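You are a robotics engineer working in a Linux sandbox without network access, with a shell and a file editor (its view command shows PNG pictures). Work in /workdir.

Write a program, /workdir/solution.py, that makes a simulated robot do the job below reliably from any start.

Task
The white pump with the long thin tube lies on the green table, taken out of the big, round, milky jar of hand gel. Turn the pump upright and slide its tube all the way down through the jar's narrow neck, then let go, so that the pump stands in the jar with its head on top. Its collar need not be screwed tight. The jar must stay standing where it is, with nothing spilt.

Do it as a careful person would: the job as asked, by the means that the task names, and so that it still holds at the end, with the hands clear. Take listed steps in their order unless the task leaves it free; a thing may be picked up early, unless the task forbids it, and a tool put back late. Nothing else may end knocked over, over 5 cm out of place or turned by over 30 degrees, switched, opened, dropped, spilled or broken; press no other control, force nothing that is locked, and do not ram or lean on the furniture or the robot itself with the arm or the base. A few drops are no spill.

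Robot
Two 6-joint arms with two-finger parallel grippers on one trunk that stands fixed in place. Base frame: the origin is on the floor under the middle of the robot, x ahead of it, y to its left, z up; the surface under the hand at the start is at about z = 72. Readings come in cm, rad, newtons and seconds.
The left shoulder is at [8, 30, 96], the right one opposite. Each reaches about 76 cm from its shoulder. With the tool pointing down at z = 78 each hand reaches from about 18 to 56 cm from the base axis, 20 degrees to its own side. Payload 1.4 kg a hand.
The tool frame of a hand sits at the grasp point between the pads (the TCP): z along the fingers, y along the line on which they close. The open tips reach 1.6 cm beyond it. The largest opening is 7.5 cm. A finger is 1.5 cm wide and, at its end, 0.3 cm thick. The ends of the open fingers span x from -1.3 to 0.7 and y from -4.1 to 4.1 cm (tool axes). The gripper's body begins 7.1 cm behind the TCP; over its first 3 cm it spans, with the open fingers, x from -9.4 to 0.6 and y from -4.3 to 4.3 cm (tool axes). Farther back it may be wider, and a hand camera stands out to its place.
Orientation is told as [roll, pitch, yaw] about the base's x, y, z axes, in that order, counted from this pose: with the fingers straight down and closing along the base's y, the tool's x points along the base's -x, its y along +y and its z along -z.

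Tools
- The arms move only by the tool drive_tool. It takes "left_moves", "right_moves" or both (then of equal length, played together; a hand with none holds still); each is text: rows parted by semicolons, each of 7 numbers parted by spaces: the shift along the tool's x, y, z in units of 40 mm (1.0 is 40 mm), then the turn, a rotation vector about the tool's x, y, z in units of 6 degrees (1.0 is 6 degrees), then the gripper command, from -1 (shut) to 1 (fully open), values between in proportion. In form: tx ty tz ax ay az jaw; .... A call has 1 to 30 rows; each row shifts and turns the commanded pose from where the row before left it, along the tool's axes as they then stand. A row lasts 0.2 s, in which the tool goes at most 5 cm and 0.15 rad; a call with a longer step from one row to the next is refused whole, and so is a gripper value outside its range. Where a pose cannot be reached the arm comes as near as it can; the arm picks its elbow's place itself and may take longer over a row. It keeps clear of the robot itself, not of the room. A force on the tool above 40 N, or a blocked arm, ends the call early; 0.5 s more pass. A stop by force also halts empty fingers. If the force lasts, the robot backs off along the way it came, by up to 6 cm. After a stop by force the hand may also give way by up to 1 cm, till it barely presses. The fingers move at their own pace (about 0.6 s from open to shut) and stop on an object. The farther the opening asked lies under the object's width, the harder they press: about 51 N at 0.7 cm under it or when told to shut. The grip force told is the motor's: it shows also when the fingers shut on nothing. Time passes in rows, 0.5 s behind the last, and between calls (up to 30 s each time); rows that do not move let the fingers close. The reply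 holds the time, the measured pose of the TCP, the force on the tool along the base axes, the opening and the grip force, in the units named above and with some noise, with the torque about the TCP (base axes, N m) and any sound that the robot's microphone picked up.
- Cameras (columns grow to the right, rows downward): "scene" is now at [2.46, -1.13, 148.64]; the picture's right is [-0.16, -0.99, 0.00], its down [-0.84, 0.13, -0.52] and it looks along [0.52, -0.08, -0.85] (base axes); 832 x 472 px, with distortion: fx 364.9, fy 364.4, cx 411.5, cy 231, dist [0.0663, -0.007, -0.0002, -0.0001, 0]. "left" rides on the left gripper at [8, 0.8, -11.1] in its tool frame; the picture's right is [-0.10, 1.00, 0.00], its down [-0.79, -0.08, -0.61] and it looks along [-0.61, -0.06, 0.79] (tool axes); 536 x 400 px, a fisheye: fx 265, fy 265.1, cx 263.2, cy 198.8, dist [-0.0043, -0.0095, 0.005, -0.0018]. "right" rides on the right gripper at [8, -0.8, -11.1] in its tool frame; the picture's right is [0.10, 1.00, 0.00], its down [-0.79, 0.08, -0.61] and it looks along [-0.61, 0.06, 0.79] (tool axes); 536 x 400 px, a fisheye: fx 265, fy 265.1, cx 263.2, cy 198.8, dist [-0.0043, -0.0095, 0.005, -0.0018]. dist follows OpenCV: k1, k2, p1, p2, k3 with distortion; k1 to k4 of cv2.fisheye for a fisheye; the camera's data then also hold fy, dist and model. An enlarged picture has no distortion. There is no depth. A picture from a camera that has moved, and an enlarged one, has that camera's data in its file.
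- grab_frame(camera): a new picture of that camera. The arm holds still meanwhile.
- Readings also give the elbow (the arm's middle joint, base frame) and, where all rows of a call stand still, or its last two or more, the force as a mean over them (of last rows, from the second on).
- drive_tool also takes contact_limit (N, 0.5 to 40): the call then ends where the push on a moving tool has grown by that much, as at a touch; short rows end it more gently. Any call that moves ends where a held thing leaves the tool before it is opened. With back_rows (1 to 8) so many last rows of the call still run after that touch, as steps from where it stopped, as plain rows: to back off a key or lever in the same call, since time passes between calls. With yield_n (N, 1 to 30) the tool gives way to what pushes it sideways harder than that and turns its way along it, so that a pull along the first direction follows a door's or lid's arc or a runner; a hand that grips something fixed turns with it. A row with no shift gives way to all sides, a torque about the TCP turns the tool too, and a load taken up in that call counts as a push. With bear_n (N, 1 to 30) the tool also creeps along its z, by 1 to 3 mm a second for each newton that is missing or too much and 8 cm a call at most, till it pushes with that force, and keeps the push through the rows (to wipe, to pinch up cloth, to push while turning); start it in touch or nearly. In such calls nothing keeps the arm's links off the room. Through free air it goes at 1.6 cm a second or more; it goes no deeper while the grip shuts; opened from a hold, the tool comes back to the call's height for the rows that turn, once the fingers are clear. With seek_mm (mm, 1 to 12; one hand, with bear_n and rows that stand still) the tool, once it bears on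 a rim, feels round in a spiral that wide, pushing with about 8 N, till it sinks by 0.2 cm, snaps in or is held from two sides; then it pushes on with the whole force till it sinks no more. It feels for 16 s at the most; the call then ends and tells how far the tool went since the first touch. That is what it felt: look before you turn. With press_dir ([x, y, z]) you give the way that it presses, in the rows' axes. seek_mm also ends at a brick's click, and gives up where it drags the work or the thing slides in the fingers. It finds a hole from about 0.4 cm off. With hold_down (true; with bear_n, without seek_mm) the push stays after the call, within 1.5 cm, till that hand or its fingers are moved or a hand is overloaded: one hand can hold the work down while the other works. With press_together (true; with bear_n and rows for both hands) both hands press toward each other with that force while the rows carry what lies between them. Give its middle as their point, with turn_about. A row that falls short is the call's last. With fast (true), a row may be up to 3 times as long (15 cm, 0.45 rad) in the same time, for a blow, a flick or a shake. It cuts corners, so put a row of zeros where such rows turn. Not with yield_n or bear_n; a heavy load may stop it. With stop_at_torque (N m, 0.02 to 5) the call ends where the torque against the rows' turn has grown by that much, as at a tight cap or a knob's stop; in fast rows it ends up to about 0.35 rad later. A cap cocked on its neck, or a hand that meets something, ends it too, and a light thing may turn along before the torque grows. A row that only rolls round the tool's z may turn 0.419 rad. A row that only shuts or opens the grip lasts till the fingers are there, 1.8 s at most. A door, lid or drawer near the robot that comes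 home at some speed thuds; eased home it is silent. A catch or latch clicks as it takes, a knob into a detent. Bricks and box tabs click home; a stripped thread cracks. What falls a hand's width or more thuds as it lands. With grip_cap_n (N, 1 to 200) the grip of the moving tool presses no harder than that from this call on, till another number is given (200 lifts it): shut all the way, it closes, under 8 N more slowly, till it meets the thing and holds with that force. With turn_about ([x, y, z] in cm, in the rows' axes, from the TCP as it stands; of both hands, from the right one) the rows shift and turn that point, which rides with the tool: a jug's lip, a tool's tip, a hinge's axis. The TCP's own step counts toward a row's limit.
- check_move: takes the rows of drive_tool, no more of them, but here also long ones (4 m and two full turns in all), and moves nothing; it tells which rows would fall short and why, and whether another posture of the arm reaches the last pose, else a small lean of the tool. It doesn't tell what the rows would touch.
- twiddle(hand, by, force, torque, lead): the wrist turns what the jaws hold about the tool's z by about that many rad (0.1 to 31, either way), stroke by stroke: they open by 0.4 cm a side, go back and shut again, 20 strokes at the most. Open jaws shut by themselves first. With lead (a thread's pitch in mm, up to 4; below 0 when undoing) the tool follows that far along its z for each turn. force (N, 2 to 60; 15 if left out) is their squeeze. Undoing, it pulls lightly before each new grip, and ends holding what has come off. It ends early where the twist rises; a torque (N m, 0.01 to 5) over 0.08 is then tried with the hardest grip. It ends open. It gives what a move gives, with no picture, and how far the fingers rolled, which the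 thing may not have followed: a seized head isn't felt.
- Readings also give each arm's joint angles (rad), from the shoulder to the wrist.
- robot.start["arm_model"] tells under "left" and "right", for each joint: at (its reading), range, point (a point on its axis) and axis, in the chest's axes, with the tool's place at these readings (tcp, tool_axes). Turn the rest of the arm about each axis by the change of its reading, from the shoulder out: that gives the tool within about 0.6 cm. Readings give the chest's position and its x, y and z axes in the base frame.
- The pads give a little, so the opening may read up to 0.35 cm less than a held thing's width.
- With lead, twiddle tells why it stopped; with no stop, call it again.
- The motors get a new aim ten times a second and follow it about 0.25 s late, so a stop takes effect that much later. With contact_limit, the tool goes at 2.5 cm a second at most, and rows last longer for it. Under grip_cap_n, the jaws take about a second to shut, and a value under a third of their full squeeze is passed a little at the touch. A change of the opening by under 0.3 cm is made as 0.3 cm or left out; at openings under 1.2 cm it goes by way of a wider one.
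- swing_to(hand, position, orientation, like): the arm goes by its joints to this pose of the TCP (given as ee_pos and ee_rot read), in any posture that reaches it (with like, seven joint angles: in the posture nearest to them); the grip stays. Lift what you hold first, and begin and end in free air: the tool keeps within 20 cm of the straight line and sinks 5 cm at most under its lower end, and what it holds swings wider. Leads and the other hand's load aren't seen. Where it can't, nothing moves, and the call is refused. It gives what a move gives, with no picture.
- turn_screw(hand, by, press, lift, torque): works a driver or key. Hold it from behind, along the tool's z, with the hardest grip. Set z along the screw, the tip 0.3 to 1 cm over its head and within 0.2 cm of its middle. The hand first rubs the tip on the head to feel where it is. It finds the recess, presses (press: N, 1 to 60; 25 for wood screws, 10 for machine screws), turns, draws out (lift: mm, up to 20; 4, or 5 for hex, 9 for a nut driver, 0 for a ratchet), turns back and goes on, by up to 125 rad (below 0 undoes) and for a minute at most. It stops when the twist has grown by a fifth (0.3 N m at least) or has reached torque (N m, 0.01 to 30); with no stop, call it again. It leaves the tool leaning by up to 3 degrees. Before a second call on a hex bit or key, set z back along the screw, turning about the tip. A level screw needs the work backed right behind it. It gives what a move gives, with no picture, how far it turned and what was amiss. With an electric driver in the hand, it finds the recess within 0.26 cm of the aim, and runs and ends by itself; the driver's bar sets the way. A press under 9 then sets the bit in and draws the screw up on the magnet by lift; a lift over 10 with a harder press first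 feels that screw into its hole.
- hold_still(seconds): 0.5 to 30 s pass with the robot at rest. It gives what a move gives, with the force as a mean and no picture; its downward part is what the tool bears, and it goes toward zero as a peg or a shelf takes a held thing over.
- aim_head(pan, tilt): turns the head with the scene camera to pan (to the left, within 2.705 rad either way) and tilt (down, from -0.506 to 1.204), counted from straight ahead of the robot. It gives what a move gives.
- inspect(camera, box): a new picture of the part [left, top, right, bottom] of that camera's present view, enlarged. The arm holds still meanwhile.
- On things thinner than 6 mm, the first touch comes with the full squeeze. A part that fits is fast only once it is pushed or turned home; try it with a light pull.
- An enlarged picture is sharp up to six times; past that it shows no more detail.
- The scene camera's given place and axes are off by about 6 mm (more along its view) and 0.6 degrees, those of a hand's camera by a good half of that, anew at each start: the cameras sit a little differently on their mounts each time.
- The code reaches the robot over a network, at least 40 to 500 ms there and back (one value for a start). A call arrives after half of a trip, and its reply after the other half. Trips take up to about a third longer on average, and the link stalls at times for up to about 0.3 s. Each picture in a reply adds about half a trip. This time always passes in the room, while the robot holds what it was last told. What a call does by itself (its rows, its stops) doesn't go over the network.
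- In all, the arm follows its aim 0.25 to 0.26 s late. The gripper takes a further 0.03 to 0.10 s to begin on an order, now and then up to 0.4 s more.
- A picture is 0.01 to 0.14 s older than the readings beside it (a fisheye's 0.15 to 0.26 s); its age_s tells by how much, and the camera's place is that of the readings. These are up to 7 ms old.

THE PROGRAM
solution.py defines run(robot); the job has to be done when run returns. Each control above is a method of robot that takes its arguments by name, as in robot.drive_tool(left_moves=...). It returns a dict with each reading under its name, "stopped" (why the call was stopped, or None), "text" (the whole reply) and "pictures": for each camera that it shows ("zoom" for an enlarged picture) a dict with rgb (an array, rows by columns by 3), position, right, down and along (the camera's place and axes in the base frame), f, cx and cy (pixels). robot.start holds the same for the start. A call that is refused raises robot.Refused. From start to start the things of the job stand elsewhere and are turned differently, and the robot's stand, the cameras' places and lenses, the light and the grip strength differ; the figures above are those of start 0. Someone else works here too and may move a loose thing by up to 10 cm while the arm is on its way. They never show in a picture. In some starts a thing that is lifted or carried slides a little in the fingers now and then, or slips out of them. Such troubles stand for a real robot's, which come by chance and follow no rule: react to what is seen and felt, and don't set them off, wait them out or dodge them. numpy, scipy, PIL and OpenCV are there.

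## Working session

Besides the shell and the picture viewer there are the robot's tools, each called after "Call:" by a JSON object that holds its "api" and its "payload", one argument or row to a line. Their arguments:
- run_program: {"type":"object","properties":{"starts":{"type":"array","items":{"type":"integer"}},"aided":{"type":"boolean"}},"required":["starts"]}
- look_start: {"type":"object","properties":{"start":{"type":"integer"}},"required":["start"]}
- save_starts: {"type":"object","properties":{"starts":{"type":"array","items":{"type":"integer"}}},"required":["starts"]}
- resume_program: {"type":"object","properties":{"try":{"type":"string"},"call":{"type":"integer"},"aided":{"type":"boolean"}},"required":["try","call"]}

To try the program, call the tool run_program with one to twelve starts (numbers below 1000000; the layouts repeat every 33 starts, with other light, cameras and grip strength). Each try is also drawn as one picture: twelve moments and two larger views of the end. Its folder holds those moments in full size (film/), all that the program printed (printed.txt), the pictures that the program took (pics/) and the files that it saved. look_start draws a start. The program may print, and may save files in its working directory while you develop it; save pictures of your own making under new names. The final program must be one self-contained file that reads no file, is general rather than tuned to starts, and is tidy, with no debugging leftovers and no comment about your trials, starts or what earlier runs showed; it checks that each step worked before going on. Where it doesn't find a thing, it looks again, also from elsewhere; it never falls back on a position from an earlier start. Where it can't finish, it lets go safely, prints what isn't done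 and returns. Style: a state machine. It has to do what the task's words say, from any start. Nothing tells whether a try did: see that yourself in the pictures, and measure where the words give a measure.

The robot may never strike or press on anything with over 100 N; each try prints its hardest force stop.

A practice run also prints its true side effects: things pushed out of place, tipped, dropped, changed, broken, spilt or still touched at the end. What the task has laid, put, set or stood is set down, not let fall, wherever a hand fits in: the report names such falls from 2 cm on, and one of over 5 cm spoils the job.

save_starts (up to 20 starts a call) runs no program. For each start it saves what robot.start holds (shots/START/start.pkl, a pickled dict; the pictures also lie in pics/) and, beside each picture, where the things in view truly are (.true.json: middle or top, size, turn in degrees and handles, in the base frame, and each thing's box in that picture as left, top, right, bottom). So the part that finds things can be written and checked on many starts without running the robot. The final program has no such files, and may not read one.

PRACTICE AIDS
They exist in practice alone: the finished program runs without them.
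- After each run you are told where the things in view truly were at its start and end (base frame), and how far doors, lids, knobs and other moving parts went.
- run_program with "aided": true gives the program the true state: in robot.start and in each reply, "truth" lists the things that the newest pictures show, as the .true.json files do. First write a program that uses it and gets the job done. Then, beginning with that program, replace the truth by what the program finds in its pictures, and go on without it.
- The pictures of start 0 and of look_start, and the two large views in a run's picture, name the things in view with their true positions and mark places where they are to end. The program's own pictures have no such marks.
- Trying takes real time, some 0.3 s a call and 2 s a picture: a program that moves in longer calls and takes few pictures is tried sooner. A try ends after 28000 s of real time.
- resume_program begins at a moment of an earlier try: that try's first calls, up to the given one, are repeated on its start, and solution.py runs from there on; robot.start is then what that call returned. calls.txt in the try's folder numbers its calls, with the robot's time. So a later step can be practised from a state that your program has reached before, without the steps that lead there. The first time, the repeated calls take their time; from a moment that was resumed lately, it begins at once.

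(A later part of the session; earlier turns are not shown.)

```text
truly, at the start (base frame, cm): pump collar middle [60.3, 11.5, 75.9], turned 78.0 degrees; hand gel pump jar middle [68.2, -8.6, 81.8], turned 136.0 degrees; measuring jug middle [40.3, -33.2, 79.2], turned -105.0 degrees; sixth empty oval bottle press disc middle [42.4, -52.3, 88.2], turned to 0.0 degrees (shut 0.0, open 22.0); white cap middle [42.4, -52.3, 86.8], turned 65.0 degrees; spray bottle middle [28.3, -11.3, 85.5], turned 135.0 degrees; empty oval bottle middle [42.4, -52.3, 79.7], turned 65.0 degrees; funnel middle [20.5, -43.1, 76.4], turned 165.0 degrees; fourth empty oval bottle press disc middle [48.4, -58.3, 88.2], turned to 0.0 degrees (shut 0.0, open 22.0); white cap middle [48.4, -58.3, 86.8], turned 51.0 degrees; empty oval bottle middle [48.4, -58.3, 79.7], turned 51.0 degrees; empty oval bottle middle [35.4, -59.4, 79.7], turned 58.0 degrees; kitchen scale middle [66.5, -43.8, 72.9], turned 45.0 degrees; hand gel spout middle [69.2, 22.2, 72.8], turned to -0.0 degrees (shut -180.0, open 180.0); empty oval bottle middle [41.4, -65.4, 79.7], turned 44.0 degrees; hand gel pump middle [71.5, 18.3, 73.7], slid to -0.0 (shut 0.0, open 2.5)
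truly, at the end (base frame, cm): pump collar middle [68.1, -8.4, 82.9], turned 127.0 degrees; hand gel pump jar middle [68.1, -8.4, 81.8], turned 135.0 degrees; sixth empty oval bottle press disc middle [42.4, -52.3, 88.2], turned to 0.0 degrees (shut 0.0, open 22.0); white cap middle [42.4, -52.3, 86.8], turned 65.0 degrees; fifth empty oval bottle press disc middle [35.4, -59.4, 88.2], turned to -0.0 degrees (shut 0.0, open 22.0); fourth empty oval bottle press disc middle [48.4, -58.3, 88.2], turned to 0.0 degrees (shut 0.0, open 22.0); white cap middle [35.4, -59.4, 86.8], turned 58.0 degrees; white cap middle [48.4, -58.3, 86.8], turned 51.0 degrees; third empty oval bottle press disc middle [41.4, -65.4, 88.2], turned to 0.0 degrees (shut 0.0, open 22.0); white cap middle [41.4, -65.4, 86.8], turned 44.0 degrees; measuring jug middle [40.3, -33.2, 79.2], turned -105.0 degrees; empty oval bottle middle [42.4, -52.3, 79.7], turned 65.0 degrees; second empty oval bottle press disc middle [54.4, -64.3, 88.2], turned to -0.0 degrees (shut 0.0, open 22.0); white cap middle [54.4, -64.3, 86.8], turned 37.0 degrees; empty oval bottle middle [35.4, -59.4, 79.7], turned 58.0 degrees; first empty oval bottle press disc middle [47.4, -71.4, 88.2], turned to -0.0 degrees (shut 0.0, open 22.0)
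truly, parts that move: sixth empty oval bottle press disc turns from 0 (shut) to 22 (open) degrees: 0 at the start, 0 to 0 on the way, 0 at the end; fourth empty oval bottle press disc turns from 0 (shut) to 22 (open) degrees: 0 at the start, 0 to 0 on the way, 0 at the end; hand gel spout turns from -180 (shut) to 180 (open) degrees: -0 at the start, -0.1 to -0 on the way, -0.1 at the end; hand gel pump slides from 0 (shut) to 25 (open) mm: -0 at the start, -0 to -0 on the way, -0 at the end; second empty oval bottle press disc turns from 0 (shut) to 22 (open) degrees: -0 at the start, -0 to -0 on the way, -0 at the end; fifth empty oval bottle press disc turns from 0 (shut) to 22 (open) degrees: -0 at the start, -0 to -0 on the way, -0 at the end; third empty oval bottle press disc turns from 0 (shut) to 22 (open) degrees: 0 at the start, 0 to 0 on the way, 0 at the end; first empty oval bottle press disc turns from 0 (shut) to 22 (open) degrees: -0 at the start, -0 to -0 on the way, -0 at the end
Done: the pump stands in the jar.

start 110: the program ran to its end; ended at 110 s after 85 calls; force stops 0; side effects: none; picture: runs/029_start110/film.png
truly, at the start (base frame, cm): pump collar middle [59.9, 12.3, 75.9], turned 74.0 degrees; hand gel pump jar middle [65.8, -14.8, 81.8], turned 31.0 degrees; measuring jug middle [40.3, -33.2, 79.2], turned -105.0 degrees; sixth empty oval bottle press disc middle [42.4, -52.3, 88.2], turned to 0.0 degrees (shut 0.0, open 22.0); white cap middle [42.4, -52.3, 86.8], turned 65.0 degrees; spray bottle middle [28.3, -11.3, 85.5], turned 135.0 degrees; empty oval bottle middle [42.4, -52.3, 79.7], turned 65.0 degrees; funnel middle [20.5, -43.1, 76.4], turned 165.0 degrees; fourth empty oval bottle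 press disc middle [48.4, -58.3, 88.2], turned to 0.0 degrees (shut 0.0, open 22.0); white cap middle [48.4, -58.3, 86.8], turned 51.0 degrees; white cap middle [35.4, -59.4, 86.8], turned 58.0 degrees; empty oval bottle middle [48.4, -58.3, 79.7], turned 51.0 degrees; empty oval bottle middle [35.4, -59.4, 79.7], turned 58.0 degrees; kitchen scale middle [66.5, -43.8, 72.9], turned 45.0 degrees; hand gel spout middle [69.4, 22.4, 72.8], turned to -0.0 degrees (shut -180.0, open 180.0); white cap middle [41.4, -65.4, 86.8], turned 44.0 degrees
truly, at the end (base frame, cm): pump collar middle [65.7, -14.9, 82.9], turned 115.0 degrees; hand gel pump jar middle [65.7, -14.9, 81.8], turned 32.0 degrees; sixth empty oval bottle press disc middle [42.4, -52.3, 88.2], turned to 0.0 degrees (shut 0.0, open 22.0); white cap middle [42.4, -52.3, 86.8], turned 65.0 degrees; fifth empty oval bottle press disc middle [35.4, -59.4, 88.2], turned to -0.0 degrees (shut 0.0, open 22.0); fourth empty oval bottle press disc middle [48.4, -58.3, 88.2], turned to 0.0 degrees (shut 0.0, open 22.0); white cap middle [35.4, -59.4, 86.8], turned 58.0 degrees; white cap middle [48.4, -58.3, 86.8], turned 51.0 degrees; third empty oval bottle press disc middle [41.4, -65.4, 88.2], turned to 0.0 degrees (shut 0.0, open 22.0); white cap middle [41.4, -65.4, 86.8], turned 44.0 degrees; measuring jug middle [40.3, -33.2, 79.2], turned -105.0 degrees; empty oval bottle middle [42.4, -52.3, 79.7], turned 65.0 degrees; second empty oval bottle press disc middle [54.4, -64.3, 88.2], turned to -0.0 degrees (shut 0.0, open 22.0); white cap middle [54.4, -64.3, 86.8], turned 37.0 degrees; hand gel pump middle [65.7, -14.9, 96.2], slid to -0.0 (shut 0.0, open 2.5); empty oval bottle middle [35.4, -59.4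, 79.7], turned 58.0 degrees
truly, parts that move: sixth empty oval bottle press disc turns from 0 (shut) to 22 (open) degrees: 0 at the start, 0 to 0 on the way, 0 at the end; fourth empty oval bottle press disc turns from 0 (shut) to 22 (open) degrees: 0 at the start, 0 to 0 on the way, 0 at the end; hand gel spout turns from -180 (shut) to 180 (open) degrees: -0 at the start, -0.1 to 0.1 on the way, -0.1 at the end; second empty oval bottle press disc turns from 0 (shut) to 22 (open) degrees: -0 at the start, -0 to -0 on the way, -0 at the end; fifth empty oval bottle press disc turns from 0 (shut) to 22 (open) degrees: -0 at the start, -0 to -0 on the way, -0 at the end; third empty oval bottle press disc turns from 0 (shut) to 22 (open) degrees: 0 at the start, 0 to 0 on the way, 0 at the end; hand gel pump slides from 0 (shut) to 25 (open) mm: -0 at the start, -0 to -0 on the way, -0 at the end; kitchen scale tare button slides from 0 (shut) to 2 (open) mm: -0 at the start, -0 to -0 on the way, -0 at the end
Done: the pump stands in the jar.

start 111: the program ran to its end; ended at 106 s after 92 calls; force stops 0; side effects: none; picture: runs/029_start111/film.png
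truly, at the start (base frame, cm): pump collar middle [60.4, 11.7, 75.9], turned 78.0 degrees; hand gel pump jar middle [53.3, -9.5, 81.8], turned -21.0 degrees; measuring jug middle [40.3, -33.2, 79.2], turned -105.0 degrees; sixth empty oval bottle press disc middle [42.4, -52.3, 88.2], turned to 0.0 degrees (shut 0.0, open 22.0); white cap middle [42.4, -52.3, 86.8], turned 65.0 degrees; spray bottle middle [28.3, -11.3, 85.5], turned 135.0 degrees; empty oval bottle middle [42.4, -52.3, 79.7], turned 65.0 degrees; funnel middle [20.5, -43.1, 76.4], turned 165.0 degrees; fourth empty oval bottle press disc middle [48.4, -58.3, 88.2], turned to 0.0 degrees (shut 0.0, open 22.0); white cap middle [48.4, -58.3, 86.8], turned 51.0 degrees; empty oval bottle middle [48.4, -58.3, 79.7], turned 51.0 degrees; empty oval bottle middle [35.4, -59.4, 79.7], turned 58.0 degrees; kitchen scale middle [66.5, -43.8, 72.9], turned 45.0 degrees; hand gel spout middle [69.4, 22.4, 72.8], turned to -0.0 degrees (shut -180.0, open 180.0); empty oval bottle middle [41.4, -65.4, 79.7], turned 44.0 degrees; hand gel pump middle [71.7, 18.4, 73.7], slid to -0.0 (shut 0.0, open 2.5)
truly, at the end (base frame, cm): pump collar middle [53.3, -9.2, 82.9], turned 124.0 degrees; hand gel pump jar middle [53.3, -9.2, 81.8], turned -24.0 degrees; sixth empty oval bottle press disc middle [42.4, -52.3, 88.2], turned to 0.0 degrees (shut 0.0, open 22.0); white cap middle [42.4, -52.3, 86.8], turned 65.0 degrees; fifth empty oval bottle press disc middle [35.4, -59.4, 88.2], turned to -0.0 degrees (shut 0.0, open 22.0); fourth empty oval bottle press disc middle [48.4, -58.3, 88.2], turned to 0.0 degrees (shut 0.0, open 22.0); white cap middle [35.4, -59.4, 86.8], turned 58.0 degrees; white cap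 middle [48.4, -58.3, 86.8], turned 51.0 degrees; third empty oval bottle press disc middle [41.4, -65.4, 88.2], turned to 0.0 degrees (shut 0.0, open 22.0); hand gel pump middle [53.3, -9.2, 96.2], slid to -0.0 (shut 0.0, open 2.5); measuring jug middle [40.3, -33.2, 79.2], turned -105.0 degrees; white cap middle [41.4, -65.4, 86.8], turned 44.0 degrees; empty oval bottle middle [42.4, -52.3, 79.7], turned 65.0 degrees; second empty oval bottle press disc middle [54.4, -64.3, 88.2], turned to -0.0 degrees (shut 0.0, open 22.0); white cap middle [54.4, -64.3, 86.8], turned 37.0 degrees; hand gel spout middle [57.1, -6.6, 96.4], turned to -0.0 degrees (shut -180.0, open 180.0)
truly, parts that move: sixth empty oval bottle press disc turns from 0 (shut) to 22 (open) degrees: 0 at the start, 0 to 0 on the way, 0 at the end; fourth empty oval bottle press disc turns from 0 (shut) to 22 (open) degrees: 0 at the start, 0 to 0 on the way, 0 at the end; hand gel spout turns from -180 (shut) to 180 (open) degrees: -0 at the start, -0 to -0 on the way, -0 at the end; hand gel pump slides from 0 (shut) to 25 (open) mm: -0 at the start, -0 to -0 on the way, -0 at the end; second empty oval bottle press disc turns from 0 (shut) to 22 (open) degrees: -0 at the start, -0 to -0 on the way, -0 at the end; fifth empty oval bottle press disc turns from 0 (shut) to 22 (open) degrees: -0 at the start, -0 to -0 on the way, -0 at the end; third empty oval bottle press disc turns from 0 (shut) to 22 (open) degrees: 0 at the start, 0 to 0 on the way, 0 at the end; spray bottle trigger turns from 0 (shut) to 20 (open) degrees: -0 at the start, -0 to -0 on the way, -0 at the end
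Done: the pump stands in the jar.

start 112: the program ran to its end; ended at 115 s after 85 calls; force stops 0; side effects: none; picture: runs/029_start112/film.png
truly, at the start (base frame, cm): pump collar middle [60.3, 11.8, 75.9], turned 77.0 degrees; hand gel pump jar middle [53.0, -13.5, 81.8], turned -99.0 degrees; measuring jug middle [40.3, -33.2, 79.2], turned -105.0 degrees; sixth empty oval bottle press disc middle [42.4, -52.3, 88.2], turned to 0.0 degrees (shut 0.0, open 22.0); white cap middle [42.4, -52.3, 86.8], turned 65.0 degrees; spray bottle middle [28.3, -11.3, 85.5], turned 135.0 degrees; empty oval bottle middle [42.4, -52.3, 79.7], turned 65.0 degrees; funnel middle [20.5, -43.1, 76.4], turned 165.0 degrees; fourth empty oval bottle press disc middle [48.4, -58.3, 88.2], turned to 0.0 degrees (shut 0.0, open 22.0); white cap middle [48.4, -58.3, 86.8], turned 51.0 degrees; empty oval bottle middle [48.4, -58.3, 79.7], turned 51.0 degrees; empty oval bottle middle [35.4, -59.4, 79.7], turned 58.0 degrees; kitchen scale middle [66.5, -43.8, 72.9], turned 45.0 degrees; hand gel spout middle [69.4, 22.3, 72.8], turned to -0.0 degrees (shut -180.0, open 180.0); empty oval bottle middle [41.4, -65.4, 79.7], turned 44.0 degrees; second empty oval bottle press disc middle [54.4, -64.3, 88.2], turned to -0.0 degrees (shut 0.0, open 22.0)
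truly, at the end (base frame, cm): pump collar middle [52.8, -13.6, 82.9], turned 130.0 degrees; hand gel pump jar middle [52.8, -13.6, 81.8], turned -99.0 degrees; sixth empty oval bottle press disc middle [42.4, -52.3, 88.2], turned to 0.0 degrees (shut 0.0, open 22.0); white cap middle [42.4, -52.3, 86.8], turned 65.0 degrees; fifth empty oval bottle press disc middle [35.4, -59.4, 88.2], turned to -0.0 degrees (shut 0.0, open 22.0); fourth empty oval bottle press disc middle [48.4, -58.3, 88.2], turned to 0.0 degrees (shut 0.0, open 22.0); hand gel pump middle [52.8, -13.6, 96.2], slid to -0.0 (shut 0.0, open 2.5); white cap middle [35.4, -59.4, 86.8], turned 58.0 degrees; white cap middle [48.4, -58.3, 86.8], turned 51.0 degrees; third empty oval bottle press disc middle [41.4, -65.4, 88.2], turned to 0.0 degrees (shut 0.0, open 22.0); white cap middle [41.4, -65.4, 86.8], turned 44.0 degrees; measuring jug middle [40.3, -33.2, 79.2], turned -105.0 degrees; hand gel spout middle [56.4, -10.7, 96.4], turned to -0.1 degrees (shut -180.0, open 180.0); empty oval bottle middle [42.4, -52.3, 79.7], turned 65.0 degrees; second empty oval bottle press disc middle [54.4, -64.3, 88.2], turned to -0.0 degrees (shut 0.0, open 22.0); white cap middle [54.4, -64.3, 86.8], turned 37.0 degrees
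truly, parts that move: sixth empty oval bottle press disc turns from 0 (shut) to 22 (open) degrees: 0 at the start, 0 to 0 on the way, 0 at the end; fourth empty oval bottle press disc turns from 0 (shut) to 22 (open) degrees: 0 at the start, 0 to 0 on the way, 0 at the end; hand gel spout turns from -180 (shut) to 180 (open) degrees: -0 at the start, -0.1 to -0 on the way, -0.1 at the end; second empty oval bottle press disc turns from 0 (shut) to 22 (open) degrees: -0 at the start, -0 to -0 on the way, -0 at the end; first empty oval bottle press disc turns from 0 (shut) to 22 (open) degrees: -0 at the start, -0 to -0 on the way, -0 at the end; fifth empty oval bottle press disc turns from 0 (shut) to 22 (open) degrees: -0 at the start, -0 to -0 on the way, -0 at the end; third empty oval bottle press disc turns from 0 (shut) to 22 (open) degrees: 0 at the start, 0 to 0 on the way, 0 at the end; hand gel pump slides from 0 (shut) to 25 (open) mm: -0 at the start, -0 to -0 on the way, -0 at the end
Done: the pump stands in the jar.

start 113: the program ran to its end; ended at 104 s after 86 calls; force stops 0; side effects: none; picture: runs/029_start113/film.png
truly, at the start (base frame, cm): pump collar middle [63.9, 8.2, 75.9], turned 78.0 degrees; hand gel pump jar middle [65.6, -20.2, 81.8], turned 100.0 degrees; measuring jug middle [43.8, -36.8, 79.2], turned -105.0 degrees; spray bottle trigger middle [34.4, -17.4, 94.5], turned to -0.0 degrees (shut 0.0, open 20.0); spray bottle middle [31.8, -14.8, 85.5], turned 135.0 degrees; sixth empty oval bottle press disc middle [46.0, -55.9, 88.2], turned to 0.0 degrees (shut 0.0, open 22.0); white cap middle [46.0, -55.9, 86.8], turned 65.0 degrees; funnel middle [24.0, -46.7, 76.4], turned 165.0 degrees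; empty oval bottle middle [46.0, -55.9, 79.7], turned 65.0 degrees; white cap middle [38.9, -62.9, 86.8], turned 58.0 degrees; fourth empty oval bottle press disc middle [52.0, -61.9, 88.2], turned to 0.0 degrees (shut 0.0, open 22.0); white cap middle [52.0, -61.9, 86.8], turned 51.0 degrees; empty oval bottle middle [38.9, -62.9, 79.7], turned 58.0 degrees; empty oval bottle middle [52.0, -61.9, 79.7], turned 51.0 degrees; kitchen scale middle [70.0, -47.4, 72.9], turned 45.0 degrees; hand gel spout middle [72.9, 18.8, 72.8], turned to -0.0 degrees (shut -180.0, open 180.0)
truly, at the end (base frame, cm): pump collar middle [65.5, -20.1, 82.9], turned -139.0 degrees; hand gel pump jar middle [65.5, -20.1, 81.8], turned 99.0 degrees; sixth empty oval bottle press disc middle [46.0, -55.9, 88.2], turned to 0.0 degrees (shut 0.0, open 22.0); white cap middle [46.0, -55.9, 86.8], turned 65.0 degrees; fifth empty oval bottle press disc middle [38.9, -62.9, 88.2], turned to -0.0 degrees (shut 0.0, open 22.0); hand gel spout middle [62.5, -16.5, 96.4], turned to 0.0 degrees (shut -180.0, open 180.0); white cap middle [38.9, -62.9, 86.8], turned 58.0 degrees; hand gel pump middle [65.5, -20.1, 96.2], slid to -0.0 (shut 0.0, open 2.5); fourth empty oval bottle press disc middle [52.0, -61.9, 88.2], turned to 0.0 degrees (shut 0.0, open 22.0); measuring jug middle [43.8, -36.8, 79.2], turned -105.0 degrees; white cap middle [52.0, -61.9, 86.8], turned 51.0 degrees; third empty oval bottle press disc middle [44.9, -68.9, 88.2], turned to 0.0 degrees (shut 0.0, open 22.0); empty oval bottle middle [46.0, -55.9, 79.7], turned 65.0 degrees; white cap middle [44.9, -68.9, 86.8], turned 44.0 degrees
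truly, parts that move: spray bottle trigger turns from 0 (shut) to 20 (open) degrees: -0 at the start, -0 to -0 on the way, -0 at the end; sixth empty oval bottle press disc turns from 0 (shut) to 22 (open) degrees: 0 at the start, 0 to 0 on the way, 0 at the end; fourth empty oval bottle press disc turns from 0 (shut) to 22 (open) degrees: 0 at the start, 0 to 0 on the way, 0 at the end; hand gel spout turns from -180 (shut) to 180 (open) degrees: -0 at the start, -0 to -0 on the way, 0 at the end; second empty oval bottle press disc turns from 0 (shut) to 22 (open) degrees: -0 at the start, -0 to -0 on the way, -0 at the end; fifth empty oval bottle press disc turns from 0 (shut) to 22 (open) degrees: -0 at the start, -0 to -0 on the way, -0 at the end; third empty oval bottle press disc turns from 0 (shut) to 22 (open) degrees: 0 at the start, 0 to 0 on the way, 0 at the end; hand gel pump slides from 0 (shut) to 25 (open) mm: -0 at the start, -0 to -0 on the way, -0 at the end
Done: the pump stands in the jar.

start 114: the program ran to its end; ended at 111 s after 87 calls; force stops 0; side effects: none; picture: runs/029_start114/film.png
truly, at the start (base frame, cm): pump collar middle [63.5, 8.3, 75.9], turned 76.0 degrees; hand gel pump jar middle [69.8, -14.2, 81.8], turned -104.0 degrees; measuring jug middle [43.8, -36.8, 79.2], turned -105.0 degrees; spray bottle trigger middle [34.4, -17.4, 94.5], turned to -0.0 degrees (shut 0.0, open 20.0); spray bottle middle [31.8, -14.8, 85.5], turned 135.0 degrees; sixth empty oval bottle press disc middle [46.0, -55.9, 88.2], turned to 0.0 degrees (shut 0.0, open 22.0); white cap middle [46.0, -55.9, 86.8], turned 65.0 degrees; funnel middle [24.0, -46.7, 76.4], turned 165.0 degrees; empty oval bottle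 middle [46.0, -55.9, 79.7], turned 65.0 degrees; white cap middle [38.9, -62.9, 86.8], turned 58.0 degrees; fourth empty oval bottle press disc middle [52.0, -61.9, 88.2], turned to 0.0 degrees (shut 0.0, open 22.0); white cap middle [52.0, -61.9, 86.8], turned 51.0 degrees; empty oval bottle middle [38.9, -62.9, 79.7], turned 58.0 degrees; empty oval bottle middle [52.0, -61.9, 79.7], turned 51.0 degrees; kitchen scale middle [70.0, -47.4, 72.9], turned 45.0 degrees; hand gel spout middle [72.8, 18.6, 72.8], turned to -0.0 degrees (shut -180.0, open 180.0)
truly, at the end (base frame, cm): pump collar middle [69.6, -14.3, 82.9], turned 150.0 degrees; hand gel pump jar middle [69.6, -14.3, 81.8], turned -104.0 degrees; sixth empty oval bottle press disc middle [46.0, -55.9, 88.2], turned to 0.0 degrees (shut 0.0, open 22.0); white cap middle [46.0, -55.9, 86.8], turned 65.0 degrees; fifth empty oval bottle press disc middle [38.9, -62.9, 88.2], turned to -0.0 degrees (shut 0.0, open 22.0); white cap middle [38.9, -62.9, 86.8], turned 58.0 degrees; fourth empty oval bottle press disc middle [52.0, -61.9, 88.2], turned to 0.0 degrees (shut 0.0, open 22.0); measuring jug middle [43.8, -36.8, 79.2], turned -105.0 degrees; white cap middle [52.0, -61.9, 86.8], turned 51.0 degrees; third empty oval bottle press disc middle [44.9, -68.9, 88.2], turned to 0.0 degrees (shut 0.0, open 22.0); empty oval bottle middle [46.0, -55.9, 79.7], turned 65.0 degrees; white cap middle [44.9, -68.9, 86.8], turned 44.0 degrees; second empty oval bottle press disc middle [58.0, -67.9, 88.2], turned to -0.0 degrees (shut 0.0, open 22.0); hand gel pump middle [69.6, -14.3, 96.2], slid to -0.0 (shut 0.0, open 2.5); empty oval bottle middle [38.9, -62.9, 79.7], turned 58.0 degrees; spray bottle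 middle [31.8, -14.8, 85.5], turned 135.0 degrees
truly, parts that move: spray bottle trigger turns from 0 (shut) to 20 (open) degrees: -0 at the start, -0 to -0 on the way, -0 at the end; sixth empty oval bottle press disc turns from 0 (shut) to 22 (open) degrees: 0 at the start, 0 to 0 on the way, 0 at the end; fourth empty oval bottle press disc turns from 0 (shut) to 22 (open) degrees: 0 at the start, 0 to 0 on the way, 0 at the end; hand gel spout turns from -180 (shut) to 180 (open) degrees: -0 at the start, -0 to -0 on the way, -0 at the end; second empty oval bottle press disc turns from 0 (shut) to 22 (open) degrees: -0 at the start, -0 to -0 on the way, -0 at the end; fifth empty oval bottle press disc turns from 0 (shut) to 22 (open) degrees: -0 at the start, -0 to -0 on the way, -0 at the end; third empty oval bottle press disc turns from 0 (shut) to 22 (open) degrees: 0 at the start, 0 to 0 on the way, 0 at the end; hand gel pump slides from 0 (shut) to 25 (open) mm: -0 at the start, -0 to -0 on the way, -0 at the end
Done: the pump stands in the jar.

start 115: the program ran to its end; ended at 121 s after 87 calls; force stops 0; side effects: none; picture: runs/029_start115/film.png
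truly, at the start (base frame, cm): pump collar middle [58.9, 16.0, 75.9], turned 120.0 degrees; hand gel pump jar middle [60.5, -6.3, 81.8], turned -85.0 degrees; spray bottle middle [53.0, -23.0, 85.5], turned 180.0 degrees; spray bottle trigger middle [56.7, -23.0, 94.5], turned to -0.0 degrees (shut 0.0, open 20.0); hand gel spout middle [58.3, 29.9, 72.8], turned to -0.0 degrees (shut -180.0, open 180.0); hand gel pump middle [62.7, 28.5, 73.7], slid to -0.0 (shut 0.0, open 2.5); blue ink pad middle [69.3, 25.0, 72.6], turned 178.0 degrees; measuring jug middle [77.0, -30.0, 79.2], turned -60.0 degrees; funnel middle [70.0, -51.0, 76.4], turned -150.0 degrees
truly, at the end (base frame, cm): pump collar middle [60.8, -6.4, 82.9], turned 95.0 degrees; hand gel pump jar middle [60.8, -6.4, 81.8], turned -88.0 degrees; spray bottle trigger middle [56.7, -23.0, 94.5], turned to -0.0 degrees (shut 0.0, open 20.0); spray bottle middle [53.0, -23.0, 85.5], turned 180.0 degrees
truly, parts that move: spray bottle trigger turns from 0 (shut) to 20 (open) degrees: -0 at the start, -0 to -0 on the way, -0 at the end; hand gel spout turns from -180 (shut) to 180 (open) degrees: -0 at the start, -0 to -0 on the way, 0 at the end; hand gel pump slides from 0 (shut) to 25 (open) mm: -0 at the start, -0 to -0 on the way, -0 at the end
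Done: the pump stands in the jar.

start 116: the program ran to its end; ended at 106 s after 92 calls; force stops 0; side effects: none; picture: runs/029_start116/film.png
truly, at the start (base frame, cm): pump collar middle [59.8, 11.8, 75.9], turned 76.0 degrees; hand gel pump jar middle [58.1, -9.0, 81.8], turned 77.0 degrees; measuring jug middle [40.3, -33.2, 79.2], turned -105.0 degrees; sixth empty oval bottle press disc middle [42.4, -52.3, 88.2], turned to 0.0 degrees (shut 0.0, open 22.0); white cap middle [42.4, -52.3, 86.8], turned 65.0 degrees; spray bottle middle [28.3, -11.3, 85.5], turned 135.0 degrees; empty oval bottle middle [42.4, -52.3, 79.7], turned 65.0 degrees; funnel middle [20.5, -43.1, 76.4], turned 165.0 degrees; fourth empty oval bottle press disc middle [48.4, -58.3, 88.2], turned to 0.0 degrees (shut 0.0, open 22.0); white cap middle [48.4, -58.3, 86.8], turned 51.0 degrees; empty oval bottle middle [48.4, -58.3, 79.7], turned 51.0 degrees; empty oval bottle middle [35.4, -59.4, 79.7], turned 58.0 degrees; kitchen scale middle [66.5, -43.8, 72.9], turned 45.0 degrees; hand gel spout middle [69.1, 22.2, 72.8], turned to -0.0 degrees (shut -180.0, open 180.0); empty oval bottle middle [41.4, -65.4, 79.7], turned 44.0 degrees; hand gel pump middle [71.3, 18.1, 73.7], slid to -0.0 (shut 0.0, open 2.5)
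truly, at the end (base frame, cm): pump collar middle [57.7, -9.1, 82.9], turned 147.0 degrees; hand gel pump jar middle [57.7, -9.1, 81.8], turned 77.0 degrees; sixth empty oval bottle press disc middle [42.4, -52.3, 88.2], turned to 0.0 degrees (shut 0.0, open 22.0); white cap middle [42.4, -52.3, 86.8], turned 65.0 degrees; fifth empty oval bottle press disc middle [35.4, -59.4, 88.2], turned to -0.0 degrees (shut 0.0, open 22.0); fourth empty oval bottle press disc middle [48.4, -58.3, 88.2], turned to 0.0 degrees (shut 0.0, open 22.0); white cap middle [35.4, -59.4, 86.8], turned 58.0 degrees; white cap middle [48.4, -58.3, 86.8], turned 51.0 degrees; third empty oval bottle press disc middle [41.4, -65.4, 88.2], turned to 0.0 degrees (shut 0.0, open 22.0); white cap middle [41.4, -65.4, 86.8], turned 44.0 degrees; measuring jug middle [40.3, -33.2, 79.2], turned -105.0 degrees; empty oval bottle middle [42.4, -52.3, 79.7], turned 65.0 degrees; second empty oval bottle press disc middle [54.4, -64.3, 88.2], turned to -0.0 degrees (shut 0.0, open 22.0); white cap middle [54.4, -64.3, 86.8], turned 37.0 degrees; hand gel pump middle [57.7, -9.1, 96.2], slid to -0.0 (shut 0.0, open 2.5); empty oval bottle middle [35.4, -59.4, 79.7], turned 58.0 degrees
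truly, parts that move: sixth empty oval bottle press disc turns from 0 (shut) to 22 (open) degrees: 0 at the start, 0 to 0 on the way, 0 at the end; fourth empty oval bottle press disc turns from 0 (shut) to 22 (open) degrees: 0 at the start, 0 to 0 on the way, 0 at the end; hand gel spout turns from -180 (shut) to 180 (open) degrees: -0 at the start, -0 to 0.1 on the way, 0.1 at the end; hand gel pump slides from 0 (shut) to 25 (open) mm: -0 at the start, -0 to -0 on the way, -0 at the end; second empty oval bottle press disc turns from 0 (shut) to 22 (open) degrees: -0 at the start, -0 to -0 on the way, -0 at the end; fifth empty oval bottle press disc turns from 0 (shut) to 22 (open) degrees: -0 at the start, -0 to -0 on the way, -0 at the end; third empty oval bottle press disc turns from 0 (shut) to 22 (open) degrees: 0 at the start, 0 to 0 on the way, 0 at the end; spray bottle trigger turns from 0 (shut) to 20 (open) degrees: -0 at the start, -0 to -0 on the way, -0 at the end
Done: the pump stands in the jar.

start 117: the program ran to its end; ended at 181 s after 114 calls; force stops 1, the hardest at 40 N; side effects: none; picture: runs/029_start117/film.png
truly, at the start (base frame, cm): pump collar middle [49.0, 15.8, 75.9], turned 121.0 degrees; hand gel pump jar middle [63.7, -10.4, 81.8], turned 91.0 degrees; spray bottle trigger middle [46.7, -23.0, 94.5], turned to -0.0 degrees (shut 0.0, open 20.0); spray bottle middle [43.0, -23.0, 85.5], turned 180.0 degrees; hand gel spout middle [48.3, 29.7, 72.8], turned to -0.0 degrees (shut -180.0, open 180.0); measuring jug middle [67.0, -30.0, 79.2], turned -60.0 degrees; hand gel pump middle [52.7, 28.3, 73.7], slid to -0.0 (shut 0.0, open 2.5); blue ink pad middle [59.2, 25.0, 72.6], turned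 179.0 degrees; funnel middle [60.0, -51.0, 76.4], turned -150.0 degrees; white cap middle [82.0, -42.0, 86.8], turned 110.0 degrees; empty oval bottle middle [82.0, -42.0, 79.7], turned 110.0 degrees; rubber stamp middle [72.0, 23.0, 75.9], turned 90.0 degrees; fifth empty oval bottle press disc middle [82.0, -52.0, 88.2], turned to -0.0 degrees (shut 0.0, open 22.0); white cap middle [82.0, -52.0, 86.8], turned 103.0 degrees; empty oval bottle middle [82.0, -52.0, 79.7], turned 103.0 degrees; sponge middle [75.0, 39.0, 73.6]
truly, at the end (base frame, cm): pump collar middle [63.5, -10.4, 82.9], turned 42.0 degrees; hand gel pump jar middle [63.5, -10.4, 81.8], turned 91.0 degrees; spray bottle trigger middle [46.7, -23.0, 94.5], turned to -0.0 degrees (shut 0.0, open 20.0); spray bottle middle [43.0, -23.0, 85.5], turned 180.0 degrees
truly, parts that move: spray bottle trigger turns from 0 (shut) to 20 (open) degrees: -0 at the start, -0 to -0 on the way, -0 at the end; hand gel spout turns from -180 (shut) to 180 (open) degrees: -0 at the start, -0 to -0 on the way, 0 at the end; hand gel pump slides from 0 (shut) to 25 (open) mm: -0 at the start, -0 to -0 on the way, -0 at the end; fifth empty oval bottle press disc turns from 0 (shut) to 22 (open) degrees: -0 at the start, -0 to -0 on the way, -0 at the end; fourth empty oval bottle press disc turns from 0 (shut) to 22 (open) degrees: 0 at the start, 0 to 0 on the way, 0 at the end; sixth empty oval bottle press disc turns from 0 (shut) to 22 (open) degrees: 0 at the start, 0 to 0 on the way, 0 at the end
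Done: the pump stands in the jar.
```

View /workdir/runs/029_start117/film.png

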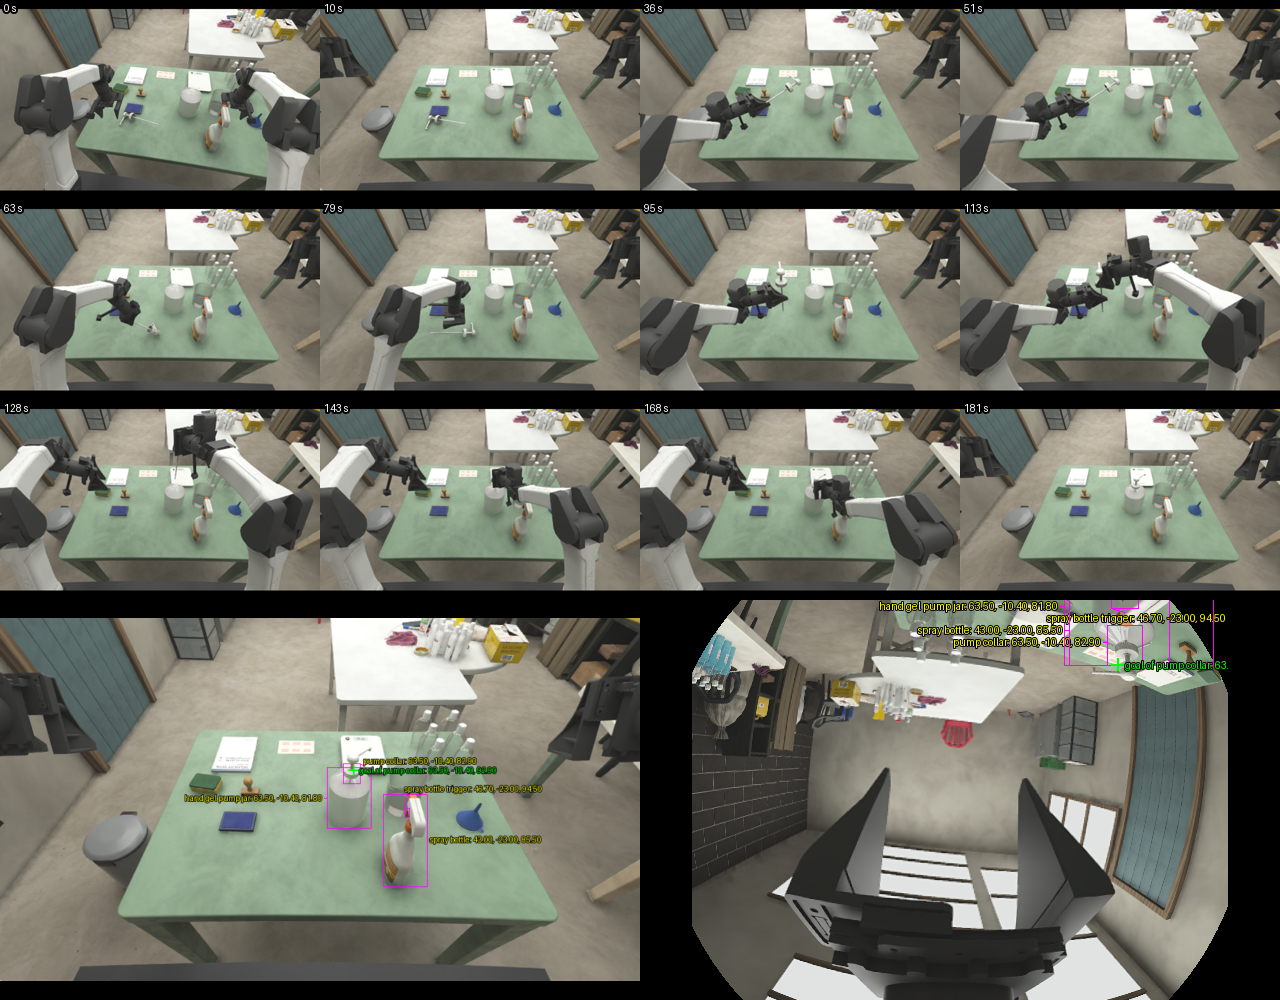

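```bash
cd /workdir && awk '{printf "%s:%s:%s ", $1,$2,substr($4,1,4)}' runs/029_start117/calls.txt; echo; ls runs/029_start117/pics | grep png | tr '\n' ' '
```

```text
1:1.5:driv 2:4.2:driv 3:5.3:driv 4:8.9:driv 5:10.2:aim_ 6:10.4:grab 7:11.4:insp 8:12.4:insp 9:18.7:driv 10:19.6:driv 11:19.8:grab 12:22.5:driv 13:22.7:grab 14:24.7:driv 15:26.8:driv 16:28.5:driv 17:36.4:driv 18:37.3:driv 19:41.4:driv 20:42.3:driv 21:42.5:grab 22:51.2:driv 23:52.1:driv 24:57.7:driv 25:58.6:driv 26:63.1:driv 27:64.6:driv 28:66.2:driv 29:69.5:driv 30:70.4:driv 31:71.6:aim_ 32:71.8:grab 33:72.5:insp 34:73.7:insp 35:79.4:driv 36:80.3:driv 37:80.5:grab 38:82.8:driv 39:83.0:grab 40:85.0:driv 41:86.9:driv 42:88.6:driv 43:94.7:driv 44:95.6:driv 45:99.1:driv 46:100.0:driv 47:100.2:grab 48:103.1:driv 49:104.0:driv 50:105.0:driv 51:105.2:grab 52:107.0:driv 53:107.9:driv 54:108.1:grab 55:109.3:driv 56:110.3:driv 57:111.1:driv 58:111.3:grab 59:113.5:driv 60:115.0:driv 61:116.7:driv 62:116.8:grab 63:121.8:driv 64:122.7:driv 65:122.9:insp 66:126.9:driv 67:127.8:driv 68:127.9:insp 69:128.4:insp 70:130.6:driv 71:131.6:driv 72:131.8:insp 73:132.2:insp 74:134.6:driv 75:135.5:driv 76:135.7:insp 77:136.2:insp 78:138.7:driv 79:139.8:driv 80:139.9:insp 81:140.5:insp 82:143.4:driv 83:144.2:driv 84:144.4:insp 85:144.9:insp 86:147.2:driv 87:147.3:insp 88:147.9:insp 89:149.5:driv 90:150.4:driv 91:151.3:driv 92:152.2:driv 93:153.1:driv 94:154.0:driv 95:154.9:driv 96:155.8:driv 97:156.7:driv 98:157.6:driv 99:158.5:driv 100:159.4:driv 101:160.2:driv 102:161.1:driv 103:162.3:driv 104:163.2:driv 105:163.4:insp 106:163.9:insp 107:166.2:driv 108:167.9:driv 109:173.4:driv 110:174.3:driv 111:174.5:insp 112:175.0:insp 113:180.1:driv 114:181.0:driv 
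000_left.png 000_right.png 000_scene.png 007_scene.png 008_zoom.png 009_zoom.png 013_left.png 015_left.png 026_right.png 041_scene.png 042_zoom.png 043_zoom.png 047_left.png 049_left.png 060_right.png 064_right.png 068_right.png 072_right.png 077_right.png 081_zoom.png 084_zoom.png 085_zoom.png 089_zoom.png 090_zoom.png 094_zoom.png 095_zoom.png 098_zoom.png 099_zoom.png 103_zoom.png 104_zoom.png 106_zoom.png 107_zoom.png 126_zoom.png 127_zoom.png 133_zoom.png 134_zoom.png 
```

```bash
cd /workdir && cmp solution.py w/final_029.py && echo same && wc -l solution.py && grep -nE "open\(|pickle|truth|np\.load|imread|imwrite|\.save\(" solution.py | head
```

```text
same
1599 solution.py
972:    def open(self, gap=OPEN_GAP):
1163:            arm.open(PICK_GAP)
1183:            right.open()
1409:        right.open(min(right.gap + 4, OPEN_GAP))
1423:        arm.open(min(arm.gap + 4, OPEN_GAP))
1448:        left.open(PICK_GAP)
1531:        self.right.open()
1576:                arm.open()
1594:                arm.open()
```

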